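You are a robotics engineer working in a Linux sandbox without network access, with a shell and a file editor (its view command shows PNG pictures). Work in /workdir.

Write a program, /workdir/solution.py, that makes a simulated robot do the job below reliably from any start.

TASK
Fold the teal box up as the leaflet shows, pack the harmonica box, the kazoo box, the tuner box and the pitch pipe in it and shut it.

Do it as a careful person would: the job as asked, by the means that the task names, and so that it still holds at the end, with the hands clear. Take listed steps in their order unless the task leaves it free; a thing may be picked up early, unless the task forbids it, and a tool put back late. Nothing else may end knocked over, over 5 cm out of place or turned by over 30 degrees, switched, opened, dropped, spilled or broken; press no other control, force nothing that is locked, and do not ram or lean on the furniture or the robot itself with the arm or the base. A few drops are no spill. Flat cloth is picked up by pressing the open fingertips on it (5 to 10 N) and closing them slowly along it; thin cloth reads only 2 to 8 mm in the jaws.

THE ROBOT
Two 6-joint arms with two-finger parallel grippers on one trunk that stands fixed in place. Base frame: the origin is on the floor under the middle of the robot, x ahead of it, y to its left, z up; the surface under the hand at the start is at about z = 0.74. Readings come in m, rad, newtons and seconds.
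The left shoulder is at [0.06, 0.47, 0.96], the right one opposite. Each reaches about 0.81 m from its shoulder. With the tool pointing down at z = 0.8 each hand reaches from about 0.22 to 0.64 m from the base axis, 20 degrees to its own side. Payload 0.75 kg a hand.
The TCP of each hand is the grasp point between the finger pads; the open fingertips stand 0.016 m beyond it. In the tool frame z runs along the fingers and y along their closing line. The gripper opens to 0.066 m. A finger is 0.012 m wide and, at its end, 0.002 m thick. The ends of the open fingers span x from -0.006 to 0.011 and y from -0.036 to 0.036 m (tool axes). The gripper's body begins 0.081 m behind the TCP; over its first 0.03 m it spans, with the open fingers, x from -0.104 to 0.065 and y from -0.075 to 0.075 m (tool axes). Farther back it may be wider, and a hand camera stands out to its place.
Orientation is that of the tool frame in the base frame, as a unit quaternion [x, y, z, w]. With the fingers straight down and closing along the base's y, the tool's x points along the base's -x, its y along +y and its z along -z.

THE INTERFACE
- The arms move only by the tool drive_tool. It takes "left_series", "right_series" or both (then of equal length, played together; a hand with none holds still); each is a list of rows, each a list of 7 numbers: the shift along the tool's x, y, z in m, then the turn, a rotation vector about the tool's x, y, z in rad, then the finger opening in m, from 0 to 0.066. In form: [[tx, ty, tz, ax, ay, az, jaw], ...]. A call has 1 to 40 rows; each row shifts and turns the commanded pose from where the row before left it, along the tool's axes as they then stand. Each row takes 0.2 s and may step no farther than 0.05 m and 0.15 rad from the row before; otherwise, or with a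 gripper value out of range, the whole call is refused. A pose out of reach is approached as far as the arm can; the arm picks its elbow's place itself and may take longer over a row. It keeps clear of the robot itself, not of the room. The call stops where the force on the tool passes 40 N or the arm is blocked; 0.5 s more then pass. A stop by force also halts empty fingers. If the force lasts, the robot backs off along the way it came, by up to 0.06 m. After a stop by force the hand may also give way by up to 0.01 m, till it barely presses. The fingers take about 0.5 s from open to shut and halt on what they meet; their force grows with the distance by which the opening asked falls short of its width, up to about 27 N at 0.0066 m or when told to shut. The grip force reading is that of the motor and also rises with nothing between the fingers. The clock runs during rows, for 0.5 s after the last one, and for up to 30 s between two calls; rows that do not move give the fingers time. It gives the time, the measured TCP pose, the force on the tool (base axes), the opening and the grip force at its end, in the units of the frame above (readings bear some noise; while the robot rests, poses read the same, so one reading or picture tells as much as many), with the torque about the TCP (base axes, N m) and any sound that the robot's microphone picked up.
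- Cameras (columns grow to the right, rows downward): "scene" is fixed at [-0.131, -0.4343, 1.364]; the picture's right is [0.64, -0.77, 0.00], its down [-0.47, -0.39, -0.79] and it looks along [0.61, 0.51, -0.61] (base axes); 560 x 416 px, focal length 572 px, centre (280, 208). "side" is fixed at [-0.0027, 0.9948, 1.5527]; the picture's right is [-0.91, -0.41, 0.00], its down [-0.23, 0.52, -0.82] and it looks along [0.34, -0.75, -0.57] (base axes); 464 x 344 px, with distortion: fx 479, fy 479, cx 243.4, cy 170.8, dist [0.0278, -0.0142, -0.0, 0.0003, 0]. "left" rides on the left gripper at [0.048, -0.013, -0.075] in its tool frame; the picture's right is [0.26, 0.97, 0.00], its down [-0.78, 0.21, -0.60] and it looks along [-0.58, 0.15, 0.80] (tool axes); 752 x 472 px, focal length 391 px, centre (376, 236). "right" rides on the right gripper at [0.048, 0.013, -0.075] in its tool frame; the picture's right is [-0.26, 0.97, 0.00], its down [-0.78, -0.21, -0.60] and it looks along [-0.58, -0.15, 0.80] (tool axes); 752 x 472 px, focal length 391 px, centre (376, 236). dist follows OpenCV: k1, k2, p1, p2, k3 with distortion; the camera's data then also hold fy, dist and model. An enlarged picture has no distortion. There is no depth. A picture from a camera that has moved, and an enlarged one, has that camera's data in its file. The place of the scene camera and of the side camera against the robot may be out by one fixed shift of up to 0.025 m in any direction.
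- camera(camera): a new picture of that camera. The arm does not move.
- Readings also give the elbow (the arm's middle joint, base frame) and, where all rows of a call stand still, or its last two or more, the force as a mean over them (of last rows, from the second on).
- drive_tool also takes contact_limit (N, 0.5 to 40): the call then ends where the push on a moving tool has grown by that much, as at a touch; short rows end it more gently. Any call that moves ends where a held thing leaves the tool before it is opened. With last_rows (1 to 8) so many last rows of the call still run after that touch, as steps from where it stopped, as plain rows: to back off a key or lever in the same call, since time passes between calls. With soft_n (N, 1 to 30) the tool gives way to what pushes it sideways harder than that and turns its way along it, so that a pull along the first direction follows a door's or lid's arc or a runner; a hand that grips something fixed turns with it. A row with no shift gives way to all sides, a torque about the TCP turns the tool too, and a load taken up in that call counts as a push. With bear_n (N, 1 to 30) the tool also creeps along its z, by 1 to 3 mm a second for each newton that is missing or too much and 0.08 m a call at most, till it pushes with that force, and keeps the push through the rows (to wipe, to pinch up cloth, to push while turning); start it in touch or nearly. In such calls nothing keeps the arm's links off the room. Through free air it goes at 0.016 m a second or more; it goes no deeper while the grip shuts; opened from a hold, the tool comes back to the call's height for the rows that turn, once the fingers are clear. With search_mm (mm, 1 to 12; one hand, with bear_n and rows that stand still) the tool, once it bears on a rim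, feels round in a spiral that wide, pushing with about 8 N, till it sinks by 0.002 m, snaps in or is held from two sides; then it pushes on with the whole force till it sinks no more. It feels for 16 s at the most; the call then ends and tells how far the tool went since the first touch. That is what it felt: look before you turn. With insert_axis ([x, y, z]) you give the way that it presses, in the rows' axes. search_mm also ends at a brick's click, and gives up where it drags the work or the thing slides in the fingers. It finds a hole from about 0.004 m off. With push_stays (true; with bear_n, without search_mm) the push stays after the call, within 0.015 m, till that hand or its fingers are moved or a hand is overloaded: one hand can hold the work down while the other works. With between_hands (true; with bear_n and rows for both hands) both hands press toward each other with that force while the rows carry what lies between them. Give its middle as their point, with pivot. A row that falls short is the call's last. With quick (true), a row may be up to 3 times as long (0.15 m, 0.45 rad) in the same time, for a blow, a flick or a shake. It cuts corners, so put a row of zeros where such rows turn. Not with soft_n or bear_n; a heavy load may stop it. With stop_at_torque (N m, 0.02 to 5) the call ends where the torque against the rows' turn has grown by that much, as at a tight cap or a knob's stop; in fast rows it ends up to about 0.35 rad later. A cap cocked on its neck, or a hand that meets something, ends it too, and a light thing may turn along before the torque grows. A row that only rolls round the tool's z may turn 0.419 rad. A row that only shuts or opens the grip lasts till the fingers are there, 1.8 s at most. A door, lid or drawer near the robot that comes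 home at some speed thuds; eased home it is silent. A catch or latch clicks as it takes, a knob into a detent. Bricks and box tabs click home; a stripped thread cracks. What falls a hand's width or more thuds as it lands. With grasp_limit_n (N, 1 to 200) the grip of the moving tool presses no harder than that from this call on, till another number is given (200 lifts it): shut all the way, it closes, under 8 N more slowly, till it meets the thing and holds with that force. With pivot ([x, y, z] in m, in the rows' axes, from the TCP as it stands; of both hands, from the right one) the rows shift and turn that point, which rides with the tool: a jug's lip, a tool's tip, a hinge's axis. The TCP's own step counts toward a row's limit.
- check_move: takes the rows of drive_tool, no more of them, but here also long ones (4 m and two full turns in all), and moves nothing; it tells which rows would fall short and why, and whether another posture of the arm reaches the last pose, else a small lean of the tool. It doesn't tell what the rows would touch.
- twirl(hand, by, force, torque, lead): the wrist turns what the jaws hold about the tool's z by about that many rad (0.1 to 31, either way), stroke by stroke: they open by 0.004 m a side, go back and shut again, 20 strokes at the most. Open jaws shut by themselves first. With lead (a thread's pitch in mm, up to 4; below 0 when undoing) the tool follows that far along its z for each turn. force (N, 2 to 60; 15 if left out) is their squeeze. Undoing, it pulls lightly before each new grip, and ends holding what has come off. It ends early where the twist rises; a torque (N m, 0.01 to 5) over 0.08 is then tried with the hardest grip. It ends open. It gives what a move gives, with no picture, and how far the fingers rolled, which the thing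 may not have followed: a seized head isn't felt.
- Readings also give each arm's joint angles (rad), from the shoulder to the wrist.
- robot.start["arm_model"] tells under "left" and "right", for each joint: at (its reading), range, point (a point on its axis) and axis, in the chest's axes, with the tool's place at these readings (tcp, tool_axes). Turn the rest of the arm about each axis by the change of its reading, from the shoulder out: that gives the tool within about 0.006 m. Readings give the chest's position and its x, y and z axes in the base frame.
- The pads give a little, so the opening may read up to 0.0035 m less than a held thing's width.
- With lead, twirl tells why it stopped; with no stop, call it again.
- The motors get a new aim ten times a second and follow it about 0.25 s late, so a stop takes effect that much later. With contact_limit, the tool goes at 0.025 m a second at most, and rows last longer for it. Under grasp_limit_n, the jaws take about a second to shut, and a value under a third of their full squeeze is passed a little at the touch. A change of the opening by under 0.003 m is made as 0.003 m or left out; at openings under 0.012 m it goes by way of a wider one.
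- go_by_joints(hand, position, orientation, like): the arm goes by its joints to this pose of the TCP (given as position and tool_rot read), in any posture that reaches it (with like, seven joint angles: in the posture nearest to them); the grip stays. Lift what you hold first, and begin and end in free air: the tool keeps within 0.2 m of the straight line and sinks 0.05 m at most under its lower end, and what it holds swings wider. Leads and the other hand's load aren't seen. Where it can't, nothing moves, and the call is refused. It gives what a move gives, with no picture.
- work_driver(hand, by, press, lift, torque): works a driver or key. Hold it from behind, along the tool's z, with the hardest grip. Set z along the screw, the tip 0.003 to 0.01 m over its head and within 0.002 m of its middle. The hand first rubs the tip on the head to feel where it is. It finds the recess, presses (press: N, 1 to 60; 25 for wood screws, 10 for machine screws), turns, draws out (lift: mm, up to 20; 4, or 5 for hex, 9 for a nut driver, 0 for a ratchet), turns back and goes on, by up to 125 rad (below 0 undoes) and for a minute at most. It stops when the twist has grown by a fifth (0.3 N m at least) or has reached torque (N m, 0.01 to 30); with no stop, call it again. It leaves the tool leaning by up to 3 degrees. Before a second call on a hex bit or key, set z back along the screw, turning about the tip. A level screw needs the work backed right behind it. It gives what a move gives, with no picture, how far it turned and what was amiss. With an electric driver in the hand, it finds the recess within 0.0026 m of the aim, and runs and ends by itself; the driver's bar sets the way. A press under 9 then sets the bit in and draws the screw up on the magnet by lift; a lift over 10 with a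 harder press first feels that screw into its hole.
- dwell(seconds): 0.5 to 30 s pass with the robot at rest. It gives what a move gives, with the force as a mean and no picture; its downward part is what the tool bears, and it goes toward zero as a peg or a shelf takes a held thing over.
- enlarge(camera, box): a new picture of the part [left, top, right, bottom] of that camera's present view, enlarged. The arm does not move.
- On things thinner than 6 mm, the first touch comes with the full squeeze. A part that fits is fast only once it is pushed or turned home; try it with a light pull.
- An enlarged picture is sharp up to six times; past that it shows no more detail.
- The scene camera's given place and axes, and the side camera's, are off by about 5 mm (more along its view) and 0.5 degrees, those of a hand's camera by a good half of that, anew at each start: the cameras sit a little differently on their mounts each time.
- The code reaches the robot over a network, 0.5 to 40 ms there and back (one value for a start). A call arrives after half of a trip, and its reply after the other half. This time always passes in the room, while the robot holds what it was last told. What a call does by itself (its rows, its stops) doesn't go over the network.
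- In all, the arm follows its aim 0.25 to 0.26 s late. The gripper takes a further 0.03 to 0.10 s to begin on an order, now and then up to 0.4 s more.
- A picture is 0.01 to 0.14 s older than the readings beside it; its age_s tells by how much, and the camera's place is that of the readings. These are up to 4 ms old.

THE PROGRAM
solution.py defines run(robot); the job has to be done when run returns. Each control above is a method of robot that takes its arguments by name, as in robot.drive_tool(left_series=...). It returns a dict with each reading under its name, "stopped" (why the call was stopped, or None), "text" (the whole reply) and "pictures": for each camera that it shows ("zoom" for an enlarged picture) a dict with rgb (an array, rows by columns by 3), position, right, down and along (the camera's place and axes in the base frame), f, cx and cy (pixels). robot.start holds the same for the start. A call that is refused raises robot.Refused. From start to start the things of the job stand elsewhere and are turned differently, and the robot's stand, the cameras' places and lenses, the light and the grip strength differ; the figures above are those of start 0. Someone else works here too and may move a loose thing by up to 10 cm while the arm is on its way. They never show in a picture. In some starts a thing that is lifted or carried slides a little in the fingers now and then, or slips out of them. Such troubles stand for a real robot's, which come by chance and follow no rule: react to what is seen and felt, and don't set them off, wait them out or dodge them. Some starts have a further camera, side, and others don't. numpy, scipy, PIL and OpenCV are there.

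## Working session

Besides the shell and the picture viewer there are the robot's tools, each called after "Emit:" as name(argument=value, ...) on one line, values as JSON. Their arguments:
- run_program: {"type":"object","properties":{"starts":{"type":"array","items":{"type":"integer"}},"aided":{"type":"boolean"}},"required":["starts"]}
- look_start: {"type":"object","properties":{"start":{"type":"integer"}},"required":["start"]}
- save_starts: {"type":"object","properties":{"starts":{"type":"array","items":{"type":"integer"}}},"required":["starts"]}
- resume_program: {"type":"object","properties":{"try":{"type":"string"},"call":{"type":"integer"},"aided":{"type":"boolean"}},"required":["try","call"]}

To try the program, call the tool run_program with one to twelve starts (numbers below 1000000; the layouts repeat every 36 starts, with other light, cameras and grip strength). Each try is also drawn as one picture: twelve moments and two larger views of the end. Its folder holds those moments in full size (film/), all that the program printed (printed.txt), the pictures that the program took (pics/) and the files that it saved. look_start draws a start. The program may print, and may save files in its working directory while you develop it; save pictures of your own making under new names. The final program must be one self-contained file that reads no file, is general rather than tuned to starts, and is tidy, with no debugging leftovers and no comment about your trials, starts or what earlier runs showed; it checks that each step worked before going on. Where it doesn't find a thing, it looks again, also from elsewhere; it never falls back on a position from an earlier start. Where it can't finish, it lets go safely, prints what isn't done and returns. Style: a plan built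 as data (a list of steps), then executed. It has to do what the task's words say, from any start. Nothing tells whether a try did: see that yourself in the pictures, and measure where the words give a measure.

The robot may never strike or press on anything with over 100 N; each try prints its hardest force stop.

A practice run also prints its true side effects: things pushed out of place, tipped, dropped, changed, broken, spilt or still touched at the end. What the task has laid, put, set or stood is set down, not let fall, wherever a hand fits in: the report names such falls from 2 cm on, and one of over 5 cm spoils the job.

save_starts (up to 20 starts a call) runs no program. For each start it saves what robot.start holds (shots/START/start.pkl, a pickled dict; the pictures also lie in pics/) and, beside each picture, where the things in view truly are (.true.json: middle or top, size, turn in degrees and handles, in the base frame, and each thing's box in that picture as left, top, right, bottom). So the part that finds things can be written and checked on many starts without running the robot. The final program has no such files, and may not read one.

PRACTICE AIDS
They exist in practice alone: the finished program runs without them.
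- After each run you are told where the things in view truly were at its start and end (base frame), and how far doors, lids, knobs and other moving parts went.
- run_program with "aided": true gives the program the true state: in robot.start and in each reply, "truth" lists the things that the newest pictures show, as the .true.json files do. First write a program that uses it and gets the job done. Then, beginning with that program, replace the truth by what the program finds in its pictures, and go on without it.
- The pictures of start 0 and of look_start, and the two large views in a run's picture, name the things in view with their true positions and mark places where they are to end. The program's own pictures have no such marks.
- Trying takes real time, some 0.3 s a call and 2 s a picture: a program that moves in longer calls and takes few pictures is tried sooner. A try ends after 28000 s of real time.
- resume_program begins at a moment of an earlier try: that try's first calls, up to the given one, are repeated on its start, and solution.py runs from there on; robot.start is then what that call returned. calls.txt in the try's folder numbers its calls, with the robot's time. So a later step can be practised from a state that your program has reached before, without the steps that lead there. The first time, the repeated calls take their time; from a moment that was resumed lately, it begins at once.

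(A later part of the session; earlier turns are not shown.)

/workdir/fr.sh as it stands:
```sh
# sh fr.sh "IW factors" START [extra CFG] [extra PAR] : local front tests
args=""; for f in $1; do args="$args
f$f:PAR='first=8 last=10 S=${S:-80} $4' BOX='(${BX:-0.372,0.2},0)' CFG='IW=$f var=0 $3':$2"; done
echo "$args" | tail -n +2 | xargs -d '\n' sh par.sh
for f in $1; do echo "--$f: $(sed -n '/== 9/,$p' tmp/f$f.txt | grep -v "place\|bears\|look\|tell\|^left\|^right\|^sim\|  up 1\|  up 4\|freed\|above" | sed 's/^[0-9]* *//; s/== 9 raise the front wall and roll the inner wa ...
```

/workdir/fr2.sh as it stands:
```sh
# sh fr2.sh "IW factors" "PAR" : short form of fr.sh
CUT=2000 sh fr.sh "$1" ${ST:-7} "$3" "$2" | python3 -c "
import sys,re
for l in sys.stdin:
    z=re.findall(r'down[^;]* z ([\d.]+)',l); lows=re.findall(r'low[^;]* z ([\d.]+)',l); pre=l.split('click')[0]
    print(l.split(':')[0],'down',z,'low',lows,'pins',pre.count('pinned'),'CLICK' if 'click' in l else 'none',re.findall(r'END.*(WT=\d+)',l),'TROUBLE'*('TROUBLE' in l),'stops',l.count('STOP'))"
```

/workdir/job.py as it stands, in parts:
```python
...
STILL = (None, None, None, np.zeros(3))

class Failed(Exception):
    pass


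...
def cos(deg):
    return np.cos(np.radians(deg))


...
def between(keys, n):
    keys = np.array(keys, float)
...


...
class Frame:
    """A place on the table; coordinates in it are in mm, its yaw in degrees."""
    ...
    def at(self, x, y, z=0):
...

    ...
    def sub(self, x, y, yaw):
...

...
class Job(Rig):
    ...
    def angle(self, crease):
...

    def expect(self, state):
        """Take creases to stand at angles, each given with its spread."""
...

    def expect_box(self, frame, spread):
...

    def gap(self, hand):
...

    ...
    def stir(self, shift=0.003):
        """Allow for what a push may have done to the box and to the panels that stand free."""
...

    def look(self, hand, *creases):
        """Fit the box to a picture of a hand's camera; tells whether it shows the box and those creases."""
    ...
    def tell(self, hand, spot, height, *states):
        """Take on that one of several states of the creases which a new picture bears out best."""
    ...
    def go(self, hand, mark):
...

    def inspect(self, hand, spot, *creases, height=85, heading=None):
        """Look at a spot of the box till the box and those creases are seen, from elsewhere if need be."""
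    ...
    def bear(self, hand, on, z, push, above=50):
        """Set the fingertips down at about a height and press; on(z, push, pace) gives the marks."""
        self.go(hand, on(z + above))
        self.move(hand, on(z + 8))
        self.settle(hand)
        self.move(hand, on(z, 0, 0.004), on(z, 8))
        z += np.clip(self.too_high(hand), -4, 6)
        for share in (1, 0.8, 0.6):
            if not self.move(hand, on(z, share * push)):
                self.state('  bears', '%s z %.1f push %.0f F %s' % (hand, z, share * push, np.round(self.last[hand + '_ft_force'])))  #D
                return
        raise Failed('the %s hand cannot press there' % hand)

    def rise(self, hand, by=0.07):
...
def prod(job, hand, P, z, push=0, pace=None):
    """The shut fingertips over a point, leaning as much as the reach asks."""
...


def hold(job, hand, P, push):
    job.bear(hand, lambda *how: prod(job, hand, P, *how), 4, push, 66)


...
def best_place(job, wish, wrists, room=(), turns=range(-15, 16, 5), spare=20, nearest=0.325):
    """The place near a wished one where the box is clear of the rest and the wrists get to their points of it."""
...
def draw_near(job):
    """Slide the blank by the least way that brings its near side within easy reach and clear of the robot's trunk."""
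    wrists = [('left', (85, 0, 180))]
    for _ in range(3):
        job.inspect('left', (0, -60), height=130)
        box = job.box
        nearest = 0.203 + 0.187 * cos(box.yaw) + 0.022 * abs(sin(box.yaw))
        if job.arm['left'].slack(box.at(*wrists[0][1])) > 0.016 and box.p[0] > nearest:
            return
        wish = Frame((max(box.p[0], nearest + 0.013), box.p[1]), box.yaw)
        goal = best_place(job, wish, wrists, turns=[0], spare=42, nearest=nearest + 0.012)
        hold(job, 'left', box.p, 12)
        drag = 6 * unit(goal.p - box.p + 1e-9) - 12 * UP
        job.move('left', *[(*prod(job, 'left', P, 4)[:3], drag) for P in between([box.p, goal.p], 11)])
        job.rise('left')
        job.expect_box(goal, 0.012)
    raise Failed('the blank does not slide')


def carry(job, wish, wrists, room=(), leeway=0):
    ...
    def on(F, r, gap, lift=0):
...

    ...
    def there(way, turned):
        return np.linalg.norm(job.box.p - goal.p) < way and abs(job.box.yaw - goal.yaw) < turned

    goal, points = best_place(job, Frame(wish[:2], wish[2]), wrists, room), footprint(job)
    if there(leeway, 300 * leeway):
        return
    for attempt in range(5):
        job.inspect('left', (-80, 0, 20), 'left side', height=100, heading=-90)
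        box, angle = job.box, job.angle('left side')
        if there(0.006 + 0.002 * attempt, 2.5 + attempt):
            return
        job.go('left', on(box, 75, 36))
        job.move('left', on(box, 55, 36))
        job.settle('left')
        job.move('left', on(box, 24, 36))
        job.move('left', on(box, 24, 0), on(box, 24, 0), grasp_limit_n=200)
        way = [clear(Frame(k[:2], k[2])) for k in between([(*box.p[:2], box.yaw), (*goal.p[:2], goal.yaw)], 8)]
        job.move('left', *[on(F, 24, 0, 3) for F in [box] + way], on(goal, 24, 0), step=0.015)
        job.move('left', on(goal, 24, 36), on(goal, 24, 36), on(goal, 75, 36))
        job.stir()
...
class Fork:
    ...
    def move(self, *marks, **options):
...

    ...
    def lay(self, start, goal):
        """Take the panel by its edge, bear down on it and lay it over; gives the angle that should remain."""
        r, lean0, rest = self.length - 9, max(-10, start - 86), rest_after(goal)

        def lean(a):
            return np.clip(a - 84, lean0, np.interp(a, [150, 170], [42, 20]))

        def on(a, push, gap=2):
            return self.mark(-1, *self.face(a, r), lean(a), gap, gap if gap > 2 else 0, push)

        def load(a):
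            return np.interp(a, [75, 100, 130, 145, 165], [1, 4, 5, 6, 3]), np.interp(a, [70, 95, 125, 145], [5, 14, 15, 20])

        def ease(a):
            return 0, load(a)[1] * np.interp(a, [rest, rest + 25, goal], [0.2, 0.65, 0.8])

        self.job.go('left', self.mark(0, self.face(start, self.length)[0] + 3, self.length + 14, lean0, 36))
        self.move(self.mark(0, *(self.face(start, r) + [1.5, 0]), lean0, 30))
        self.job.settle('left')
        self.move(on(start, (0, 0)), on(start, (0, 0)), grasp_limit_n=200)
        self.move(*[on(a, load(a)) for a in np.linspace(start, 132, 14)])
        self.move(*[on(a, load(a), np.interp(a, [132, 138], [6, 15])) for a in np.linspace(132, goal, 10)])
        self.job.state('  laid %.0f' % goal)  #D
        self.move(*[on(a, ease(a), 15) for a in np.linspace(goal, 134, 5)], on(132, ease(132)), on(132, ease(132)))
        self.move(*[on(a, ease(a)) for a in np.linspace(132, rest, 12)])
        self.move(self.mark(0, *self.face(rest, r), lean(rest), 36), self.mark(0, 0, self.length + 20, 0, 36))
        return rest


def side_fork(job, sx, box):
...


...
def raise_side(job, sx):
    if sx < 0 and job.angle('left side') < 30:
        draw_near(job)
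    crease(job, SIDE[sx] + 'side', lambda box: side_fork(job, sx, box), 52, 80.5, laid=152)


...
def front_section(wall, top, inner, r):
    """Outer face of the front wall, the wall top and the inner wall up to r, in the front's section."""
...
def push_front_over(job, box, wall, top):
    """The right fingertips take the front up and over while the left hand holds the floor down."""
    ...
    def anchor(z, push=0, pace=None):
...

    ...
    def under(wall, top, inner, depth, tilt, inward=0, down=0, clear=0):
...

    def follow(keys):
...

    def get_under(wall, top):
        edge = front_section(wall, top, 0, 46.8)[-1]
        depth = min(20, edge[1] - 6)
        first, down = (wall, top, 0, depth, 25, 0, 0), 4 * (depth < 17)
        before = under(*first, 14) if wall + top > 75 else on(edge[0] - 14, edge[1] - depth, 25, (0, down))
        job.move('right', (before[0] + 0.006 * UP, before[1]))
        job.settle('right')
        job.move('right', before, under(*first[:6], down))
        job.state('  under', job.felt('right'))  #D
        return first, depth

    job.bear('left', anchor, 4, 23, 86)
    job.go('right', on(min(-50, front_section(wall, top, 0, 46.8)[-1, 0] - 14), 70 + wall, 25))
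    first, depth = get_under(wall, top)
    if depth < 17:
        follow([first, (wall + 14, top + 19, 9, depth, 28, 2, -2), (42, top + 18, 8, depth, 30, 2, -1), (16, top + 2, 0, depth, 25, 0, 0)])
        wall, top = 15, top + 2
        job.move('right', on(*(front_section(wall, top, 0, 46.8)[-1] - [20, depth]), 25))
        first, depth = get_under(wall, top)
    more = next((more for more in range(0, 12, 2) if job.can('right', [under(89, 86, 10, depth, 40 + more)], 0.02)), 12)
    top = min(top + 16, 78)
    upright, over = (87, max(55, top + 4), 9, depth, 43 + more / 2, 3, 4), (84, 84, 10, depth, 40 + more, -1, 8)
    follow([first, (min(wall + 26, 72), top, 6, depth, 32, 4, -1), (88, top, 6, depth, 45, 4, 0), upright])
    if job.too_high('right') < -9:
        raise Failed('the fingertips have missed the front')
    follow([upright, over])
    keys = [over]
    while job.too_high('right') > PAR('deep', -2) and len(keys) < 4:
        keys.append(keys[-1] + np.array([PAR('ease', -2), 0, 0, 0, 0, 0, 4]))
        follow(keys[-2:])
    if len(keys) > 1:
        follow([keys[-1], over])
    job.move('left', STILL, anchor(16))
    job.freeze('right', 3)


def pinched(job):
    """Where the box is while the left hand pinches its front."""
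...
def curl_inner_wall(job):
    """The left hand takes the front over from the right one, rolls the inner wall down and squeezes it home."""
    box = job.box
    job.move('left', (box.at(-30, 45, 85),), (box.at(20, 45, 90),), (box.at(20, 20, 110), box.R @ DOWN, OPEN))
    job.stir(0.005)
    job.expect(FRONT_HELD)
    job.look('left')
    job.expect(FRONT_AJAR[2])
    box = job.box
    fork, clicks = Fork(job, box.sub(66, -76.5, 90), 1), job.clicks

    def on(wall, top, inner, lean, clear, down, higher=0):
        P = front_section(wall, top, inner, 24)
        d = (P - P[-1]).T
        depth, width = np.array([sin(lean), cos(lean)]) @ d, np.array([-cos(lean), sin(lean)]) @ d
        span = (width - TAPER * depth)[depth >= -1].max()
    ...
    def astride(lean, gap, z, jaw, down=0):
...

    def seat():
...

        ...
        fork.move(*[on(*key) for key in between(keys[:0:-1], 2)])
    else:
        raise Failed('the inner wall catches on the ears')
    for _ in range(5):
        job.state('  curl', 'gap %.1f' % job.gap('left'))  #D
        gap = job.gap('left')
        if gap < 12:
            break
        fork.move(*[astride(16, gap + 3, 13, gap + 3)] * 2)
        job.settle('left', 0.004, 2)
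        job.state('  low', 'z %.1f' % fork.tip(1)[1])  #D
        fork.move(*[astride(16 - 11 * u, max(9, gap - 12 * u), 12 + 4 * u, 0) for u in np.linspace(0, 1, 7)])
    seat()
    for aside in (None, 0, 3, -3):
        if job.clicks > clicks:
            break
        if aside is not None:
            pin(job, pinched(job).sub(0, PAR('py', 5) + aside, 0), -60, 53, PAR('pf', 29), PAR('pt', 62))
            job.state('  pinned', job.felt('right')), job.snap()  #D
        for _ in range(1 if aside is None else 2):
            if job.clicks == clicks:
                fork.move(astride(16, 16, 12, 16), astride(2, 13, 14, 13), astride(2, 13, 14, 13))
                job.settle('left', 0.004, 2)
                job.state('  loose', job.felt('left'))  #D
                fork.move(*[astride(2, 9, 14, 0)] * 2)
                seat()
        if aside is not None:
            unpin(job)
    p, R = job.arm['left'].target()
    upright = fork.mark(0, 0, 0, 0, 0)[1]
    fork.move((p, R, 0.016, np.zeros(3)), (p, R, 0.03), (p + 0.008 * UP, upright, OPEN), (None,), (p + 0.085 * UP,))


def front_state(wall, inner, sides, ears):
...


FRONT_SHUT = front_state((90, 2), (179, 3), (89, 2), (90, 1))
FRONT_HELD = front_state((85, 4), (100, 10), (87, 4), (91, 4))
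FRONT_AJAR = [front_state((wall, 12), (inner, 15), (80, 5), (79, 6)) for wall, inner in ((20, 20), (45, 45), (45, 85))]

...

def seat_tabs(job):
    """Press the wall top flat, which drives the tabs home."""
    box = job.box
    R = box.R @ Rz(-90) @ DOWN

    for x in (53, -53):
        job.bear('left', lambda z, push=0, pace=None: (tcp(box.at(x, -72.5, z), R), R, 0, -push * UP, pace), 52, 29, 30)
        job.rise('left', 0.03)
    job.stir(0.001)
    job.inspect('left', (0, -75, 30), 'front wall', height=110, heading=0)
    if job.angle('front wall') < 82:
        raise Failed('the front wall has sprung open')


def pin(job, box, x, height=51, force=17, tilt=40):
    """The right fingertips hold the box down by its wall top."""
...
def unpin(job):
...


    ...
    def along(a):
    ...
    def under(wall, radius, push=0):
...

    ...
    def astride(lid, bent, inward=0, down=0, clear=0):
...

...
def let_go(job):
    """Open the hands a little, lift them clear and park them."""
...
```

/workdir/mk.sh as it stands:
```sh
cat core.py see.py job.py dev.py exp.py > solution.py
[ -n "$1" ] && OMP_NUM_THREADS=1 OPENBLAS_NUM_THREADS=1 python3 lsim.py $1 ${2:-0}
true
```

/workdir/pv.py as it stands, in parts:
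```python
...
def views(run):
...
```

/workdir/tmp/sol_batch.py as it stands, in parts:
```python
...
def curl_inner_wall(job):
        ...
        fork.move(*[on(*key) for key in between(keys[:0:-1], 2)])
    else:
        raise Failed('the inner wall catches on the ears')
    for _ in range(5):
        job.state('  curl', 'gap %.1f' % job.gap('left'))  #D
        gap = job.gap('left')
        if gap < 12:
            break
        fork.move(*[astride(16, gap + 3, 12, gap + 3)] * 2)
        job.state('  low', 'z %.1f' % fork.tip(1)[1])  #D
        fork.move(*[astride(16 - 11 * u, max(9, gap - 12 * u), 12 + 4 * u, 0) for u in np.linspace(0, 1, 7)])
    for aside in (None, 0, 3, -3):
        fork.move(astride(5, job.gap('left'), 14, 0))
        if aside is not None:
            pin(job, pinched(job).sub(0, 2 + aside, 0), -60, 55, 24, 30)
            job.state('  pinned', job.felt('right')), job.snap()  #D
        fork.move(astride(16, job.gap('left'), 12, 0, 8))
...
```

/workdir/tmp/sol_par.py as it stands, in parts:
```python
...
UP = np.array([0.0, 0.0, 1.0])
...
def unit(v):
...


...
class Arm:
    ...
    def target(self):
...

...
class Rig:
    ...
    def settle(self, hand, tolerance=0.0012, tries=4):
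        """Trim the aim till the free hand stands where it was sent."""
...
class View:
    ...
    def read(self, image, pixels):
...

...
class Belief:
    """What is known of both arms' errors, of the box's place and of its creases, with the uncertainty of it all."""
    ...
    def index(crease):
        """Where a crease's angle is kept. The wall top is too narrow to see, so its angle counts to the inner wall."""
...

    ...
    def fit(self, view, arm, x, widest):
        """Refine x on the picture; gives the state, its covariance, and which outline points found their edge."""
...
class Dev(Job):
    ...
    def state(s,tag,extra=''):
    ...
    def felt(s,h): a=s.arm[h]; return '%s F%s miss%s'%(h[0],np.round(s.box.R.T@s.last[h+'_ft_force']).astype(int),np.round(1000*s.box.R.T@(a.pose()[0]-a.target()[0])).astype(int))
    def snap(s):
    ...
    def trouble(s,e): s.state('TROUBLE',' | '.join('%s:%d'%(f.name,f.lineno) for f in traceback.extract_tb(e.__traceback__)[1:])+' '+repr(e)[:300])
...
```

```bash
cd /workdir && python3 - <<'E'
s=open('job.py').read()
def rep(a,b,n=1):
    global s
    assert s.count(a)>=1,a
    s=s.replace(a,b)
rep('''class Failed(Exception):
    pass
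''','''class Failed(Exception):
    pass
''')
rep('''def hold(job, hand, P, push):
    job.bear(hand, lambda *how: prod(job, hand, P, *how), 4, push, 66)
''','''def hold(job, hand, P, push, z=4):
    job.bear(hand, lambda *how: prod(job, hand, P, *how), z, push, 66)


def slide(job, goal):
    """Press on the floor of the box, or on its wall top once there is one, and draw it along."""
    box = job.box
    y, z = (-72.5, 52) if front_is_shut(job) else (0, 4)
    hold(job, 'left', box.at(0, y), 12, z)
    drag = 6 * unit(goal.p - box.p + 1e-9) - 12 * UP
    job.move('left', *[(*prod(job, 'left', P, z)[:3], drag) for P in between([box.at(0, y), goal.at(0, y)], 11)])
    job.rise('left')
    job.expect_box(goal, 0.012)
''')
rep('''        goal = best_place(job, wish, wrists, turns=[0], spare=42, nearest=nearest + 0.012)
        hold(job, 'left', box.p, 12)
        drag = 6 * unit(goal.p - box.p + 1e-9) - 12 * UP
        job.move('left', *[(*prod(job, 'left', P, 4)[:3], drag) for P in between([box.p, goal.p], 11)])
        job.rise('left')
        job.expect_box(goal, 0.012)
''','''        slide(job, best_place(job, wish, wrists, turns=[0], spare=42, nearest=nearest + 0.012))
''')
rep('''        box, angle = job.box, job.angle('left side')
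        if there(0.006 + 0.002 * attempt, 2.5 + attempt):
            return
''','''        box, angle = job.box, max(job.angle('left side'), 80)
        if there(0.006 + 0.002 * attempt, 2.5 + attempt):
            return
        if box.p[0] - 0.2 * cos(angle) < 0.31:
            slide(job, Frame((0.37, box.p[1]), box.yaw))
            continue
''')
rep('''        self.move(*[on(a, load(a)) for a in np.linspace(start, 132, 14)])
''','''        if 'held thing' in (self.move(*[on(a, load(a)) for a in np.linspace(start, 132, 14)], holding=True) or ''):
            raise Failed('the panel slips from the fingers')
''')
rep("side_fork(job, sx, box), 52, 80.5, laid=152)","side_fork(job, sx, box), 57, 80.5, laid=152)")
a=s.index("FRONT_AJAR = ")
b=s.index("def seat_tabs(job):")
s=s[:a]+'''FRONT_AJAR = [front_state((wall, 12), (inner, 15), (80, 5), (79, 6)) for wall, inner in ((10, 18), (45, 45), (45, 80), (52, 112))]


def front_is_shut(job):
    return job.angle('front wall') > 82 and job.angle('inner wall') > 168


def close_front(job):
    if not front_is_shut(job):
        job.inspect('left', (0, -115, 20), 'front wall', 'inner wall', height=110, heading=0)
        box, wall, top = job.box, job.angle('front wall'), job.angle('inner wall')
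        job.expect(FRONT_AJAR[1])
        try:
            push_front_over(job, box, wall, top)
            job.snap()  #D
            curl_inner_wall(job)
        except (Failed, Unreachable, job.robot.Refused) as trouble:
            job.trouble(trouble)  #D
            let_go(job)
    job.stir()
    job.tell('left', (0, -80, 30), 130, FRONT_SHUT, *FRONT_AJAR)
    job.inspect('left', (0, -75, 30), 'front wall', height=110, heading=0)
    if not front_is_shut(job):
        raise Failed('the inner wall is not in its slots')


'''+s[b:]
open('job.py','w').write(s)
E
cat pv.py; cat exp_resume.py; grep -n "" runs/054_start40/calls.txt | sed -n '1,3p'; awk '$2>540 && $2<625' runs/054_start40/calls.txt | cut -c1-100 | grep -v check_move | head -70
```

```text
"""helpers: views of a recorded run.  from pv import *; V=views('048_start9'); V(77) is the 77th view"""
import pickle,glob,re,os
exec(open('/workdir/core.py').read()+open('/workdir/see.py').read()+open('/workdir/job.py').read())
def log(*a): pass
def views(run):
    st=pickle.load(open(f'/workdir/runs/{run}/rec.pkl','rb'))
    fs=[f for f in sorted(glob.glob(f'/workdir/runs/{run}/pics/*.png'),key=lambda f:int(os.path.basename(f).split('_')[0])) if not os.path.basename(f).startswith('000')]
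    arms={h:Arm(h,st['start']) for h in HANDS}
    def V(n):
        r=st['rec'][n-1]; c=r['camera']; rep=r['reply']
        pic=dict(r['picture'],rgb=cv2.imread(fs[n-1])[:,:,::-1]); v=View(pic,st['gain'][c]); v.file=fs[n-1]; v.r=r
        b=Belief(); b.x,b.P=r['x'].copy(),r['P'].astype(float); v.belief=b
        if c in HANDS:
            v.ride(np.array(rep[c+'_position']),Rot.from_quat(rep[c+'_tool_rot']).as_matrix(),rep[c+'_finger_gap']); v.joints=np.array(rep[c+'_joint angles'])[JOINTS]
            b.place_camera(v,arms[c],b.x); v.arm=arms[c]
        return v
    V.st=st
    return V
def resume(robot):
    run,view,first=RESUME; S=run.split('start')[1]
    robot.start=pickle.load(open(f'/workdir/shots/{S}/start.pkl','rb'))
    job=Dev(robot); job.note(robot.dwell(seconds=0.5))
    r=pickle.load(open(f'/workdir/runs/{run}/rec.pkl','rb'))['rec'][view-1]
    job.belief.x,job.belief.P=r['x'].copy(),r['P'].astype(float)
    for h,a in job.arm.items():
        a.offset=job.belief.x[Belief.ARM[h]][:6]; a.jaw=a.jaw_sent=job.last[h+'_finger_gap']; job.sync(h)
    t=[t for f in __import__('glob').glob(f'/workdir/shots/{S}/pics/*.true.json') for t in __import__('json').load(open(f))['things'] if t['name']=='goods board'][0]
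    job.board=Frame(t['centre'],t['yaw']+90); job.edge=0.25
    return job,[p for p in enumerate(PLAN) if p[0]>=first]
1:1 0.4 s check_move
2:2 2.8 s drive_tool
3:3 2.8 s check_move
548 540.8 s drive_tool
550 542.0 s drive_tool
551 543.0 s dwell
552 543.1 s camera
554 546.9 s drive_tool
555 547.9 s dwell
556 547.9 s camera
558 552.4 s drive_tool
560 553.8 s drive_tool
562 554.6 s drive_tool
564 555.4 s drive_tool
566 556.2 s drive_tool
568 557.7 s drive_tool
570 558.9 s drive_tool
572 563.2 s drive_tool
574 564.4 s drive_tool
576 565.2 s drive_tool
578 565.9 s drive_tool
580 567.7 s drive_tool
582 569.6 s drive_tool
584 571.4 s drive_tool
586 572.1 s drive_tool
588 572.9 s drive_tool
590 573.6 s drive_tool
592 574.4 s drive_tool
594 576.1 s drive_tool
596 577.9 s drive_tool
598 579.7 s drive_tool
600 581.5 s drive_tool
602 583.0 s drive_tool
604 583.8 s drive_tool
606 589.0 s drive_tool
607 590.0 s dwell
608 590.0 s camera
610 591.3 s drive_tool
612 593.0 s drive_tool
614 593.9 s drive_tool
616 594.6 s drive_tool
618 595.4 s drive_tool
620 596.1 s drive_tool
622 597.6 s drive_tool
624 598.6 s drive_tool
626 600.0 s drive_tool
628 604.3 s drive_tool
630 606.0 s drive_tool
632 610.1 s drive_tool
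634 611.2 s drive_tool
636 613.7 s drive_tool
638 614.4 s drive_tool
640 615.9 s drive_tool
642 617.4 s drive_tool
644 621.5 s drive_tool
645 622.5 s dwell
646 622.6 s camera
648 624.4 s drive_tool
```

```bash
cd /workdir && ls shots | tr '\n' ' '; python3 - <<'E'
from pv import *
V=views('054_start40')
for n in (48,49):
    v=V(n); b=v.belief
    class J(Job):
        def __init__(s): s.belief=b
    j=J()
    for st in [FRONT_SHUT]+FRONT_AJAR:
        j.expect(st); f=b.fit(v,v.arm,b.x,30)
        print(n,st['front wall'][0],st['inner wall'][0],f.merit,f.good,np.degrees(f.x[Belief.index('front wall')].sum()).round(),np.degrees(f.x[Belief.index('inner wall')].sum()).round())
E
```

```text
0 1 10 11 12 13 14 15 16 17 18 19 2 3 4 5 6 7 8 9 48 90 179 -52 False 90.0 179.0
48 10 18 -39 False 14.0 18.0
48 45 45 64 True 29.0 88.0
48 45 80 33 False 37.0 79.0
48 52 112 148 True 50.0 113.0
49 90 179 -62 False 90.0 179.0
49 10 18 -60 False 29.0 18.0
49 45 45 133 True 43.0 48.0
49 45 80 87 True 54.0 109.0
49 52 112 87 True 54.0 109.0
```

Emit:
save_starts(starts=[40])

```text
shots/40: start.pkl, pics/000_scene.true.json, pics/000_right.true.json, pics/000_left.true.json, pics/000_side.true.json
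```

```bash
cd /workdir && sh mk.sh && sh fr2.sh "1.0 1.1" "" && (cat core.py see.py job.py dev.py exp_resume.py; echo "RESUME=('054_start40',42,9); LAST=10; TRIES=1") > solution.py && python3 -c "import ast;ast.parse(open('solution.py').read())"
```

```text
--1.0 down ['44.0', '51.1', '47.3'] low [] pins 0 none [] TROUBLE stops 0
--1.1 down ['43.9', '50.9', '47.8'] low [] pins 0 none [] TROUBLE stops 0
```

Emit:
resume_program(try="054_start40", call=552, aided=true)

```text
start 40: the program ran to its end; ended at 805 s after 281 calls; force stops 1, the hardest at 40 N; side effects: none; picture: runs/056_start40/film.png
truly, at the start (base frame, m): teal box middle [0.423, 0.163, 0.741], turned 20.0 degrees; harmonica box middle [0.446, -0.137, 0.759], turned -105.0 degrees; teal box inside top [0.423, 0.164, 0.743], turned 20.0 degrees; kazoo box middle [0.517, -0.154, 0.759], turned -102.0 degrees; tuner box middle [0.373, -0.119, 0.759], turned -108.0 degrees; pitch pipe middle [0.592, -0.172, 0.757], turned -104.0 degrees; goods board middle [0.485, -0.146, 0.744], turned -104.0 degrees; teal box left side middle [0.31, 0.122, 0.741], turned to 0.0 degrees (shut 90.0, open 0.0); teal box left front ear middle [0.345, 0.025, 0.741], turned to -0.0 degrees (shut 90.0, open 0.0); teal box left back ear middle [0.276, 0.216, 0.741], turned to 0.0 degrees (shut 90.0, open 0.0); teal box front wall middle [0.458, 0.068, 0.741], turned to -0.0 degrees (shut 90.0, open 0.0); teal box wall top middle [0.467, 0.042, 0.741], turned to -0.0 degrees (shut 90.0, open 0.0); teal box back wall middle [0.389, 0.257, 0.741], turned to -0.0 degrees (shut 90.0, open 0.0); teal box inner wall middle [0.476, 0.017, 0.741], turned to 0.0 degrees (shut 90.0, open 0.0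); teal box left lid wing middle [0.252, 0.313, 0.741], turned to 0.0 degrees (shut 90.0, open 0.0); teal box right side middle [0.537, 0.204, 0.741], turned to 0.0 degrees (shut 90.0, open 0.0)
truly, at the end (base frame, m): teal box middle [0.378, 0.145, 0.741], turned 3.0 degrees; harmonica box middle [0.446, -0.137, 0.759], turned -105.0 degrees; teal box inside top [0.378, 0.147, 0.743], turned 3.0 degrees; kazoo box middle [0.517, -0.154, 0.759], turned -102.0 degrees; tuner box middle [0.373, -0.119, 0.759], turned -108.0 degrees; pitch pipe middle [0.592, -0.172, 0.757], turned -104.0 degrees; teal box lid flap middle [0.366, 0.432, 0.741], turned to 0.0 degrees (shut 90.0, open 0.0); teal box left lid wing middle [0.259, 0.339, 0.742], turned to 0.2 degrees (shut 90.0, open 0.0); teal box lid middle [0.37, 0.341, 0.742], turned to -0.0 degrees (shut 90.0, open 0.0); teal box left back ear middle [0.271, 0.24, 0.765], turned to -6.2 degrees (shut 90.0, open 0.0); goods board middle [0.485, -0.146, 0.744], turned -104.0 degrees; teal box back wall middle [0.374, 0.246, 0.742], turned to 0.0 degrees (shut 90.0, open 0.0); teal box right lid wing middle [0.48, 0.349, 0.742], turned to 0.2 degrees (shut 90.0, open 0.0); recorder foot joint middle [0.38, 0.63, 0.762], turned -90.0 degrees; teal box right back ear middle [0.475, 0.25, 0.765], turned to -2.0 degrees (shut 90.0, open 0.0); teal box inner wall middle [0.384, 0.023, 0.789], turned to 28.1 degrees (shut 90.0, open 0.0)
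truly, parts that move: teal box left side turns from 90 (shut) to 0 (open) degrees: 0 at the start, 0 to 145.1 on the way, 81.1 at the end; teal box left front ear turns from 90 (shut) to 0 (open) degrees: -0 at the start, -16.9 to 147.5 on the way, 75.4 at the end; teal box left back ear turns from 90 (shut) to 0 (open) degrees: 0 at the start, -17.1 to 0.1 on the way, -6.2 at the end; teal box front wall turns from 90 (shut) to 0 (open) degrees: -0 at the start, -3.9 to 93.3 on the way, 21.7 at the end; teal box wall top turns from 90 (shut) to 0 (open) degrees: -0 at the start, -0.3 to 79.6 on the way, 45.5 at the end; teal box back wall turns from 90 (shut) to 0 (open) degrees: -0 at the start, -0.9 to 0.8 on the way, 0 at the end; teal box inner wall turns from 90 (shut) to 0 (open) degrees: 0 at the start, 0 to 51.9 on the way, 28.1 at the end; teal box left lid wing turns from 90 (shut) to 0 (open) degrees: 0 at the start, 0 to 0.3 on the way, 0.2 at the end
```

```bash
cd /workdir; cut -c1-190 runs/056_start40/log.txt | head -50; echo; cut -c1-150 tmp/f1.0.txt | sed -n '/== 9/,$p' | grep -v "look\|place" | head -24
```

```text
546 == 9 raise the front wall and roll the inner wall over box 372,195,0 LS=81 RS=80 LF=77 RF=77 LB=-6 
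    place [0.375 0.195] 0 cost 0 slack [59, 58]
548 look1 l 102/107 | LS=81~0.3 sd1.2 err 3,-2,-1 
553 look2 l 169/185 WT=6 IW=11 | FW=-0~0.3 IW=18~1.1 sd0.9 err 4,-2,-0 
564   bears left z 6.3 push 23 F [ 0.  1. 30.]
   STOP stopped in row 2 (right hand): the force on the tool passed its limit at 40 N (the readings are from after the
574   under r F[-1  1 -2] miss[0 0 0]
576   up 13,37 FW=10 WT=25 IW=34 r F[-3 -5 -6] miss[1 0 1]
578   up 42,36 FW=42 WT=22 IW=28 r F[ -6 -16   3] miss[ 6 -3 -4]
580   up 16,20 FW=15 WT=10 IW=15 r F[1 2 4] miss[ 2 -3 -5]
583   under r F[ -6 -14   5] miss[-1 -2 -2]
585   up 41,36 FW=51 WT=16 IW=20 r F[ -5 -12   3] miss[1 1 1]
587   up 88,36 LS=77 RS=76 FW=92 LF=97 RF=97 r F[ -6 -13   6] miss[1 0 1]
588   up 87,55 LF=104 RF=103 WT=25 IW=30 r F[ -5 -11  10] miss[-1  1  2]
590   up 84,84 LS=79 RS=80 WT=43 IW=36 r F[-3 -7 16] miss[-1 -1  4]
592   up 82,84 FW=89 IW=43 r F[ 8 14 16] miss[0 0 2]
594   up 80,84 LS=90 RS=90 FW=83 LF=89 RF=89 WT=75 IW=51 r F[ 3  9 11] miss[-12   0 -11]
595   up 84,84 r F[-4 -7  9] miss[-13  -4 -10]
604 look3 l BAD 19/33 box 374,171,4 FW=78 WT=70 IW=43 |  sd5.0 err 2,22,-4 FW+8 IW-14
605   freed r F[2 4 3] miss[-1 -1 -2]
608   above r F[2 3 4] miss[-1 -2 -2]
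609   taken WT=73 gap 35.2 l F[ 7 -8 15] miss[ 2 -4  8] r F[2 4 4] miss[ 0 -2 -2]
618   eased FW=81 WT=77 gap 31.4
622   down box 373,146,0 LS=84 RS=84 FW=55 LF=84 RF=83 WT=49 IW=28 z 9.6
622   curl gap 23.3
624   low box 377,143,0 LS=81 RS=80 FW=50 LF=80 RF=79 WT=46 z 13.5
626   curl gap 0.0
628   seat gap 0.0 z 3.7
630   loose box 377,146,1 l F[-8  8  3] miss[0 1 1]
632   seat gap 0.0 z 4.0
637 look4 r BAD 23/223 |  sd1.2 err -6,44,-1 FW+40 IW+106 LS+8 LF+10 RS+9 RF+11
653   bears FW=10 LF=75 WT=79 IW=48 right z 49.0 push 29 F [ 5.  9. 31.]
653   pinned r F[ 5  9 31] miss[  3  -8 -14]
654   loose LS=84 l F[-10  10   3] miss[1 2 0]
657   seat gap 0.0 z 3.7
659   loose l F[-8  6  2] miss[0 1 0]
662   seat gap 0.0 z 3.5
677 look5 r BAD 47/190 FW=30 WT=46 IW=28 |  sd1.4 err -6,42,-2 FW+60 IW+106 LS+8 LF+14 RS+9 RF+13
695   bears FW=21 WT=50 right z 49.0 push 29 F [-2.  3. 32.]
695   pinned r F[-2  3 32] miss[  2 -10 -13]
697   loose l F[-11   9   3] miss[0 1 0]
700   seat gap 0.0 z 3.6
702   loose l F[-11   9   3] miss[-1  1 -1]
704   seat gap 0.0 z 3.4
719 look6 r BAD 44/172 box 378,143,2 WT=46 |  sd1.6 err -6,43,-2 FW+68 IW+105 LS+8 LF+13 RS+9 RF+13
736   bears right z 49.0 push 29 F [ 1.  4. 32.]
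736   pinned r F[ 1  4 32] miss[ -2  -7 -13]
737   loose l F[-10  10   2] miss[0 0 0]
740   seat gap 0.0 z 3.2
742   loose l F[-11  10   3] miss[0 0 0]

51 == 9 raise the front wall and roll the inner wall over box 371,206,0 LS=80 RS=82 LF=77 RF=77 LB=-7 RB=-10 WT=11 
80   bears left z 5.4 push 23 F [ 2. -1. 33.]
86   under r F[ -7 -15  20] miss[ 1 -6 -1]
88   up 13,31 FW=10 WT=31 IW=16 r F[ -1  -4 -11] miss[-2 -2  0]
89   up 42,30 FW=39 r F[ -8 -16   7] miss[-2  0  1]
91   up 16,14 FW=14 WT=14 IW=5 r F[-2 -4 10] miss[-1 -3 -1]
93   under FW=10 r F[ -8 -17  11] miss[ 0 -6 -2]
95   up 41,30 FW=41 WT=28 IW=13 r F[ -7 -17   8] miss[0 1 3]
97   up 88,30 FW=89 LF=92 RF=92 WT=25 r F[ -6 -17  10] miss[0 1 3]
98   up 87,55 LF=97 RF=97 WT=35 r F[ -7 -17  19] miss[-1  2  5]
100   up 84,84 LS=85 RS=86 FW=82 LF=93 RF=92 WT=74 IW=17 r F[ -5 -11  24] miss[-1  0  3]
102   up 82,84 LS=89 RS=89 FW=79 LF=89 RF=89 WT=87 r F[ 0  2 25] miss[-1  0 -2]
104   up 84,84 r F[ -5 -11  22] miss[-1 -2 -2]
112   freed r F[-1 -3  9] miss[0 1 1]
115   above r F[-1 -3  9] miss[0 1 1]
117   taken gap 35.7 l F[ 13 -16  13] miss[ 0 -4  6] r F[-1 -3  9] miss[0 1 1]
124   eased LS=86 WT=80 gap 33.8
128   down LS=90 WT=49 IW=80 z 44.0
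131   eased box 371,206,0 LS=86 FW=66 WT=61 IW=51 gap 31.8
135   down tilt13 LS=90 IW=60 z 51.1
138   eased box 371,210,0 FW=62 IW=52 gap 31.7
141   down box 371,198,0 tilt32 WT=63 IW=56 z 47.3
143 TROUBLE box 370,213,0 IW=53 curl_inner_wall:1379 Failed('the inner wall catches on the ears')
    tell [np.int64(126), np.int64(144), np.int64(156), np.int64(237), np.int64(190)]
```

```bash
cd /workdir
python3 - <<'E'
s=open('job.py').read()
def rep(a,b,n=1):
    global s
    assert s.count(a)>=1,a
    s=s.replace(a,b)
a=s.index("    keys = [over]\n")
b=s.index("    job.move('left', STILL, anchor(16))")
s=s[:a]+s[b:]
rep("4 * (depth < 17)","1.5 * (depth < 17)")
rep('''    job.stir(0.005)
    job.expect(FRONT_HELD)
    job.look('left')
''','''    for shift in (0.005, 0.015):
        job.stir(shift)
        job.expect(FRONT_HELD)
        if job.look('left'):
            break
''')
rep('''    seat()
    for aside in (None, 0, 3, -3):''','''    if not 5 < job.gap('left') < 12:
        raise Failed('the fingers do not have both walls between them')
    seat()
    for aside in (None, 0, 3, -3):''')
open('job.py','w').write(s)
E
sh mk.sh && sh fr2.sh "1.0 1.1" "" && (cat core.py see.py job.py dev.py exp_resume.py; echo "RESUME=('054_start40',42,9); LAST=10; TRIES=1") > solution.py && python3 -c "import ast;ast.parse(open('solution.py').read())"
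```

```text
--1.0 down ['18.4'] low ['13.1'] pins 0 CLICK ['WT=83']  stops 0
--1.1 down ['19.4'] low ['13.7'] pins 0 CLICK ['WT=85']  stops 0
```

Emit:
resume_program(try="054_start40", call=552, aided=true)

```text
start 40: the program ran to its end; ended at 704 s after 194 calls; force stops 2, the hardest at 41 N; side effects: none; picture: runs/057_start40/film.png
truly, at the start (base frame, m): teal box middle [0.423, 0.163, 0.741], turned 20.0 degrees; harmonica box middle [0.446, -0.137, 0.759], turned -105.0 degrees; teal box inside top [0.423, 0.164, 0.743], turned 20.0 degrees; kazoo box middle [0.517, -0.154, 0.759], turned -102.0 degrees; tuner box middle [0.373, -0.119, 0.759], turned -108.0 degrees; pitch pipe middle [0.592, -0.172, 0.757], turned -104.0 degrees; goods board middle [0.485, -0.146, 0.744], turned -104.0 degrees; teal box left side middle [0.31, 0.122, 0.741], turned to 0.0 degrees (shut 90.0, open 0.0); teal box left front ear middle [0.345, 0.025, 0.741], turned to -0.0 degrees (shut 90.0, open 0.0); teal box left back ear middle [0.276, 0.216, 0.741], turned to 0.0 degrees (shut 90.0, open 0.0); teal box front wall middle [0.458, 0.068, 0.741], turned to -0.0 degrees (shut 90.0, open 0.0); teal box wall top middle [0.467, 0.042, 0.741], turned to -0.0 degrees (shut 90.0, open 0.0); teal box back wall middle [0.389, 0.257, 0.741], turned to -0.0 degrees (shut 90.0, open 0.0); teal box inner wall middle [0.476, 0.017, 0.741], turned to 0.0 degrees (shut 90.0, open 0.0); teal box left lid wing middle [0.252, 0.313, 0.741], turned to 0.0 degrees (shut 90.0, open 0.0); teal box right side middle [0.537, 0.204, 0.741], turned to 0.0 degrees (shut 90.0, open 0.0)
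truly, at the end (base frame, m): teal box middle [0.369, 0.194, 0.742], turned 1.0 degrees; harmonica box middle [0.446, -0.137, 0.759], turned -105.0 degrees; teal box inside top [0.369, 0.195, 0.743], turned 1.0 degrees; kazoo box middle [0.517, -0.154, 0.759], turned -102.0 degrees; tuner box middle [0.373, -0.119, 0.759], turned -108.0 degrees; pitch pipe middle [0.592, -0.172, 0.757], turned -104.0 degrees; teal box left front ear middle [0.304, 0.119, 0.766], turned to 89.6 degrees (shut 90.0, open 0.0); teal box wall top middle [0.371, 0.12, 0.789], turned to 91.5 degrees (shut 90.0, open 0.0); teal box front wall middle [0.371, 0.117, 0.766], turned to 89.4 degrees (shut 90.0, open 0.0); teal box inner wall middle [0.371, 0.124, 0.766], turned to 87.7 degrees (shut 90.0, open 0.0); teal box left side middle [0.273, 0.191, 0.766], turned to 89.5 degrees (shut 90.0, open 0.0); teal box right front ear middle [0.438, 0.122, 0.766], turned to 89.6 degrees (shut 90.0, open 0.0); teal box right side middle [0.466, 0.196, 0.766], turned to 89.5 degrees (shut 90.0, open 0.0); teal box left back ear middle [0.268, 0.291, 0.765], turned to -6.1 degrees (shut 90.0, open 0.0); teal box back wall middle [0.367, 0.294, 0.742], turned to -0.1 degrees (shut 90.0, open 0.0); teal box right back ear middle [0.465, 0.296, 0.766], turned to -2.7 degrees (shut 90.0, open 0.0)
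truly, parts that move: teal box left side turns from 90 (shut) to 0 (open) degrees: 0 at the start, 0 to 89.5 on the way, 89.5 at the end; teal box left front ear turns from 90 (shut) to 0 (open) degrees: -0 at the start, -0 to 105.2 on the way, 89.6 at the end; teal box left back ear turns from 90 (shut) to 0 (open) degrees: 0 at the start, -6.3 to 0 on the way, -6.1 at the end; teal box front wall turns from 90 (shut) to 0 (open) degrees: -0 at the start, -0 to 93.4 on the way, 89.4 at the end; teal box wall top turns from 90 (shut) to 0 (open) degrees: -0 at the start, -0 to 92.9 on the way, 91.5 at the end; teal box back wall turns from 90 (shut) to 0 (open) degrees: -0 at the start, -2 to 3.2 on the way, -0.1 at the end; teal box inner wall turns from 90 (shut) to 0 (open) degrees: 0 at the start, 0 to 120.8 on the way, 87.7 at the end; teal box left lid wing turns from 90 (shut) to 0 (open) degrees: 0 at the start, 0 to 0.3 on the way, 0.3 at the end
```

```bash
cd /workdir; cut -c1-190 runs/057_start40/log.txt | sed -n '4,50p'
```

```text
552 look2 l 172/182 WT=6 IW=11 | FW=-0~0.3 IW=18~1.1 sd0.9 err 4,-2,-0 
564   bears left z 6.0 push 23 F [-1.  1. 30.]
   STOP stopped in row 2 (right hand): the force on the tool passed its limit at 40 N (the readings are from after the
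573   under r F[ 6 11 -2] miss[-1  1  0]
575   up 13,37 FW=11 WT=23 IW=31 r F[ 1 -1 -7] miss[ 1 -3  1]
577   up 42,36 FW=43 WT=20 IW=26 r F[ -7 -15   1] miss[ 4 -5 -3]
579   up 16,20 FW=18 WT=10 IW=14 r F[1 3 5] miss[ 0 -5 -4]
582   under r F[ -6 -11   3] miss[ 0  0 -1]
584   up 41,36 FW=52 WT=15 IW=19 r F[ -5 -14   4] miss[2 2 4]
586   up 88,36 LS=77 RS=76 FW=92 LF=99 RF=99 IW=22 r F[ -5 -10   6] miss[2 0 2]
587   up 87,55 LF=104 RF=104 WT=24 IW=30 r F[-4 -9 10] miss[0 1 2]
589   up 84,84 LS=80 RS=79 WT=43 IW=36 r F[-3 -6 16] miss[0 0 5]
598 look3 l 33/33 |  sd2.7 err 5,0,-0 IW+18 LS+7 LF-12 RF-12
599   freed r F[4 8 5] miss[-1 -1  0]
602   above WT=46 r F[3 7 5] miss[-1 -1  0]
604   taken LS=83 RS=83 WT=49 IW=42 gap 36.6 l F[ 12 -12   9] miss[1 0 2] r F[1 1 3] miss[-1 -4 -3]
613   eased gap 34.8
   STOP stopped in row 12 (left hand): the held thing left the tool; the commanded pose is now the measured one
618   down box 369,203,-1 LS=87 RS=87 LF=90 RF=90 WT=56 IW=107 z 13.8
618   curl gap 22.6
620   low box 374,196,0 tilt4 BW=3 WT=52 IW=118 z 16.7
622   curl tilt4 RB=-3 WT=59 gap 8.9
625   seat gap 14.8 z 4.0
626   loose tilt2 WT=56 l F[-9  8  3] miss[0 0 3]
630   seat WT=60 gap 14.8 z 3.2
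635 look4 r 201/208 |  sd1.3 err 5,-2,-0 
653   bears BW=-0 right z 53.5 push 29 F [ 2. 12. 27.]
653   pinned r F[ 1 12 27] miss[ 1 -2  0]
   SOUND heard: click, click
655   loose box 370,198,1 tilt4 FW=90 WT=89 IW=91 l F[-9  7  3] miss[ 0 -1  2]
657   seat box 369,194,1 gap 14.1 z 12.4
    tell [np.int64(90), np.int64(-26), np.int64(-29), np.int64(-53), np.int64(-62)]
678 look6 l 156/159 IW=89 | FW=89~0.6 sd0.9 err 4,-2,-1 
678 == 10 press the tabs home box 369,194,1 LS=90 RS=90 FW=89 LF=90 RF=90 LB=-6 RB=-3 WT=91 IW=89 
   STOP stopped in row 4 (left hand): the force on the tool passed its limit at 41 N (the readings are from after the 
688   bears left z 51.0 push 23 F [ 8. -7. 33.]
697   bears left z 51.3 push 29 F [ 7. -8. 36.]
704 look7 l 159/163 | FW=89~0.6 sd0.9 err 5,-2,-0 
704 == END box 369,194,1 LS=90 RS=90 FW=89 LF=90 RF=90 LB=-6 RB=-3 WT=92 IW=88 
left [ 13.5  -0.8  -4.3 -11.5 -23.2 -57.2  -2.1  -2.8  -3.2   2.   -2.8   1.5]
right [-26.1  -4.9  -0.9  36.7  31.9 -15.6   2.7  -1.1   1.9   1.7  -0.4  -0.2]
```

```bash
cd /workdir
python3 - <<'E'
s=open('job.py').read()
def rep(a,b,n=1):
    global s
    assert s.count(a)>=1,a
    s=s.replace(a,b)
rep('''        job.settle('left', 0.004, 2)
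        job.state('  low',''','''        job.state('  low',''')
rep("astride(16, gap + 3, 13, gap + 3)","astride(16, gap + 3, 12, gap + 3)")
a=s.index("    for aside in (None, 0, 3, -3):")
b=s.index("    p, R = job.arm['left'].target()\n    upright = fork")
s=s[:a]+'''    for aside in (5, 8, 2):
        if job.clicks > clicks:
            break
        pin(job, pinched(job).sub(0, aside, 0), -60, 53, 29, 62)
        job.state('  pinned', job.felt('right')), job.snap()  #D
        fork.move(astride(16, 16, 12, 16), *[astride(2, 13, 14, 13)] * 2)
        job.settle('left', 0.004, 2)
        job.state('  loose', job.felt('left'))  #D
        if job.clicks == clicks:
            fork.move(*[astride(2, 9, 14, 0)] * 2)
            seat()
        unpin(job)
'''+s[b:]
rep('''        """Set the fingertips down at about a height and press; on(z, push, pace) gives the marks."""''',
    '''        """Set the fingertips down at about a height and press; on(z, push, pace) gives the marks. Gives the height felt."""''')
rep('''np.round(self.last[hand + '_ft_force'])))  #D
                return
''','''np.round(self.last[hand + '_ft_force'])))  #D
                return z
''')
a=s.index("    def get_under(wall, top):")
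b=s.index("    more = next((more for more")
s=s[:a]+'''    def lift_edge(u, depth):
        """Slide the fingertips along the table under the low edge, and bend the front up till they fit well under it."""
        z = job.bear('right', lambda z, push=0, pace=None: (*on(u - 23, z, 25, (0, push), -1), pace), 0, 0, 60)
        job.move('right', (*on(u - 9, z + 1.5, 25, corner=-1), 0.007))
        job.state('  under', job.felt('right'))  #D
        follow([(wall, top, 0, depth, 25, 0, 0), (wall + 14, top + 19, 9, depth, 28, 2, -2), (42, top + 18, 8, depth, 30, 2, -1),
                (16, top + 2, 0, depth, 25, 0, 0)])

    job.bear('left', anchor, 4, 23, 86)
    edge, depth = front_section(wall, top, 0, 46.8)[-1], 20
    if edge[1] < 23:
        lift_edge(edge[0], edge[1] - 6)
        wall, top = 15, top + 2
        edge = front_section(wall, top, 0, 46.8)[-1]
        job.move('right', on(edge[0] - 20, edge[1] - 14, 25))
    else:
        job.go('right', on(min(-50, edge[0] - 14), 70 + wall, 25))
    first = (wall, top, 0, depth, 25, 0, 0)
    job.move('right', under(*first, 14) if wall + top > 75 else on(edge[0] - 14, edge[1] - depth + 4, 25))
    job.settle('right')
    job.move('right', under(*first))
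'''+s[b:]
rep('''    upright, over = (87, max(55, top + 4), 9, depth, 43 + more / 2, 3, 4), (84, 84, 10, depth, 40 + more, -1, 8)
''','''    upright = 87, max(55, top + 4), 9, depth, 43 + more / 2, 3, 4
''')
rep("    follow([upright, over])","    follow([upright, (84, 84, 10, depth, 40 + more, -1, 8)])")
open('job.py','w').write(s)
E
sed -n '/^def push_front_over/,/^def pinched/p' job.py; sh mk.sh && sh fr2.sh "1.0 0.92" ""; cut -c1-150 tmp/f1.0.txt | sed -n '/== 9/,$p' | grep -v "look\|place" | head -14
```

```text
def push_front_over(job, box, wall, top):
    """The right fingertips take the front up and over while the left hand holds the floor down."""
    F, leaning = box.sub(-66, -76.5, 90), box.R @ Rx(-25) @ Rz(-90) @ DOWN
    heading = max(F.yaw - 12, job.heading('right', F.p) + 11)

    def anchor(z, push=0, pace=None):
        return tcp(box.at(-45, 15, z), leaning), leaning, 0, -push * UP, pace

    def on(u, z, tilt, push=(0, 0), corner=1):
        R = Rz(heading) @ Ry(-tilt) @ Rz(180) @ DOWN
        return F.at(u, 0, z) - R @ [0.002 + 0.005 * corner, 0, 0.016], R, 0, F.R @ [push[0], 0, -push[1]]

    def under(wall, top, inner, depth, tilt, inward=0, down=0, clear=0):
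        total = wall + top + inner
        slope, corner = min(180 - total, 73 + tilt), np.sign(180 - tilt - total)
        spot = front_section(wall, top, inner, 46.8)[-1] - (depth + 5 - 5 * corner) * np.array([cos(slope), sin(slope)])
        return on(*(spot + clear * np.array([-sin(slope), cos(slope)])), tilt, (inward, down), corner)

    def follow(keys):
        for pair in zip(keys, keys[1:]):
            job.move('right', *[under(*key) for key in between(pair, 6)])
            job.state('  up %d,%d' % tuple(pair[1][:2]), job.felt('right'))  #D

    def lift_edge(u, depth):
        """Slide the fingertips along the table under the low edge, and bend the front up till they fit well under it."""
        z = job.bear('right', lambda z, push=0, pace=None: (*on(u - 23, z, 25, (0, push), -1), pace), 0, 0, 60)
        job.move('right', (*on(u - 9, z + 1.5, 25, corner=-1), 0.007))
        job.state('  under', job.felt('right'))  #D
        follow([(wall, top, 0, depth, 25, 0, 0), (wall + 14, top + 19, 9, depth, 28, 2, -2), (42, top + 18, 8, depth, 30, 2, -1),
                (16, top + 2, 0, depth, 25, 0, 0)])

    job.bear('left', anchor, 4, 23, 86)
    edge, depth = front_section(wall, top, 0, 46.8)[-1], 20
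    if edge[1] < 23:
        lift_edge(edge[0], edge[1] - 6)
        wall, top = 15, top + 2
        edge = front_section(wall, top, 0, 46.8)[-1]
        job.move('right', on(edge[0] - 20, edge[1] - 14, 25))
    else:
        job.go('right', on(min(-50, edge[0] - 14), 70 + wall, 25))
    first = (wall, top, 0, depth, 25, 0, 0)
    job.move('right', under(*first, 14) if wall + top > 75 else on(edge[0] - 14, edge[1] - depth + 4, 25))
    job.settle('right')
    job.move('right', under(*first))
    more = next((more for more in range(0, 12, 2) if job.can('right', [under(89, 86, 10, depth, 40 + more)], 0.02)), 12)
    top = min(top + 16, 78)
    upright = 87, max(55, top + 4), 9, depth, 43 + more / 2, 3, 4
    follow([first, (min(wall + 26, 72), top, 6, depth, 32, 4, -1), (88, top, 6, depth, 45, 4, 0), upright])
    if job.too_high('right') < -9:
        raise Failed('the fingertips have missed the front')
    follow([upright, (84, 84, 10, depth, 40 + more, -1, 8)])
    job.move('left', STILL, anchor(16))
    job.freeze('right', 3)


def pinched(job):
--1.0 down ['17.8'] low ['12.5'] pins 0 CLICK ['WT=83']  stops 0
--0.92 down ['15.8'] low ['8.0'] pins 1 CLICK ['WT=78']  stops 2
51 == 9 raise the front wall and roll the inner wall over box 371,206,0 LS=80 RS=82 LF=77 RF=77 LB=-7 RB=-10 WT=11 
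80   bears left z 5.4 push 23 F [ 2. -1. 33.]
87   bears right z 0.4 push 0 F [-2. -4.  6.]
89   under r F[ -7 -14  11] miss[ 0 -4 -1]
90   up 13,31 FW=13 WT=31 IW=15 r F[  1  -3 -11] miss[ 2 -1  2]
92   up 42,30 FW=38 r F[ -7 -16   7] miss[ 2 -1  0]
94   up 16,14 FW=15 WT=14 IW=5 r F[-1 -3 10] miss[ 1 -3 -1]
97   up 41,30 FW=42 WT=30 IW=14 r F[ -7 -17   9] miss[0 3 4]
99   up 88,30 FW=89 LF=92 RF=92 WT=25 IW=11 r F[ -6 -17  10] miss[0 2 3]
101   up 87,55 LF=97 RF=97 WT=35 IW=15 r F[ -7 -16  21] miss[-2  2  5]
103   up 84,84 LS=85 RS=85 FW=83 LF=93 RF=92 WT=72 r F[ -6 -11  24] miss[-2  0  4]
111   freed LF=91 r F[-1 -3  9] miss[0 1 1]
114   above r F[-1 -3  9] miss[0 1 1]
116   taken gap 37.1 l F[ 6 -8 10] miss[-1 -2  2] r F[-1 -3  9] miss[0 0 0]
```

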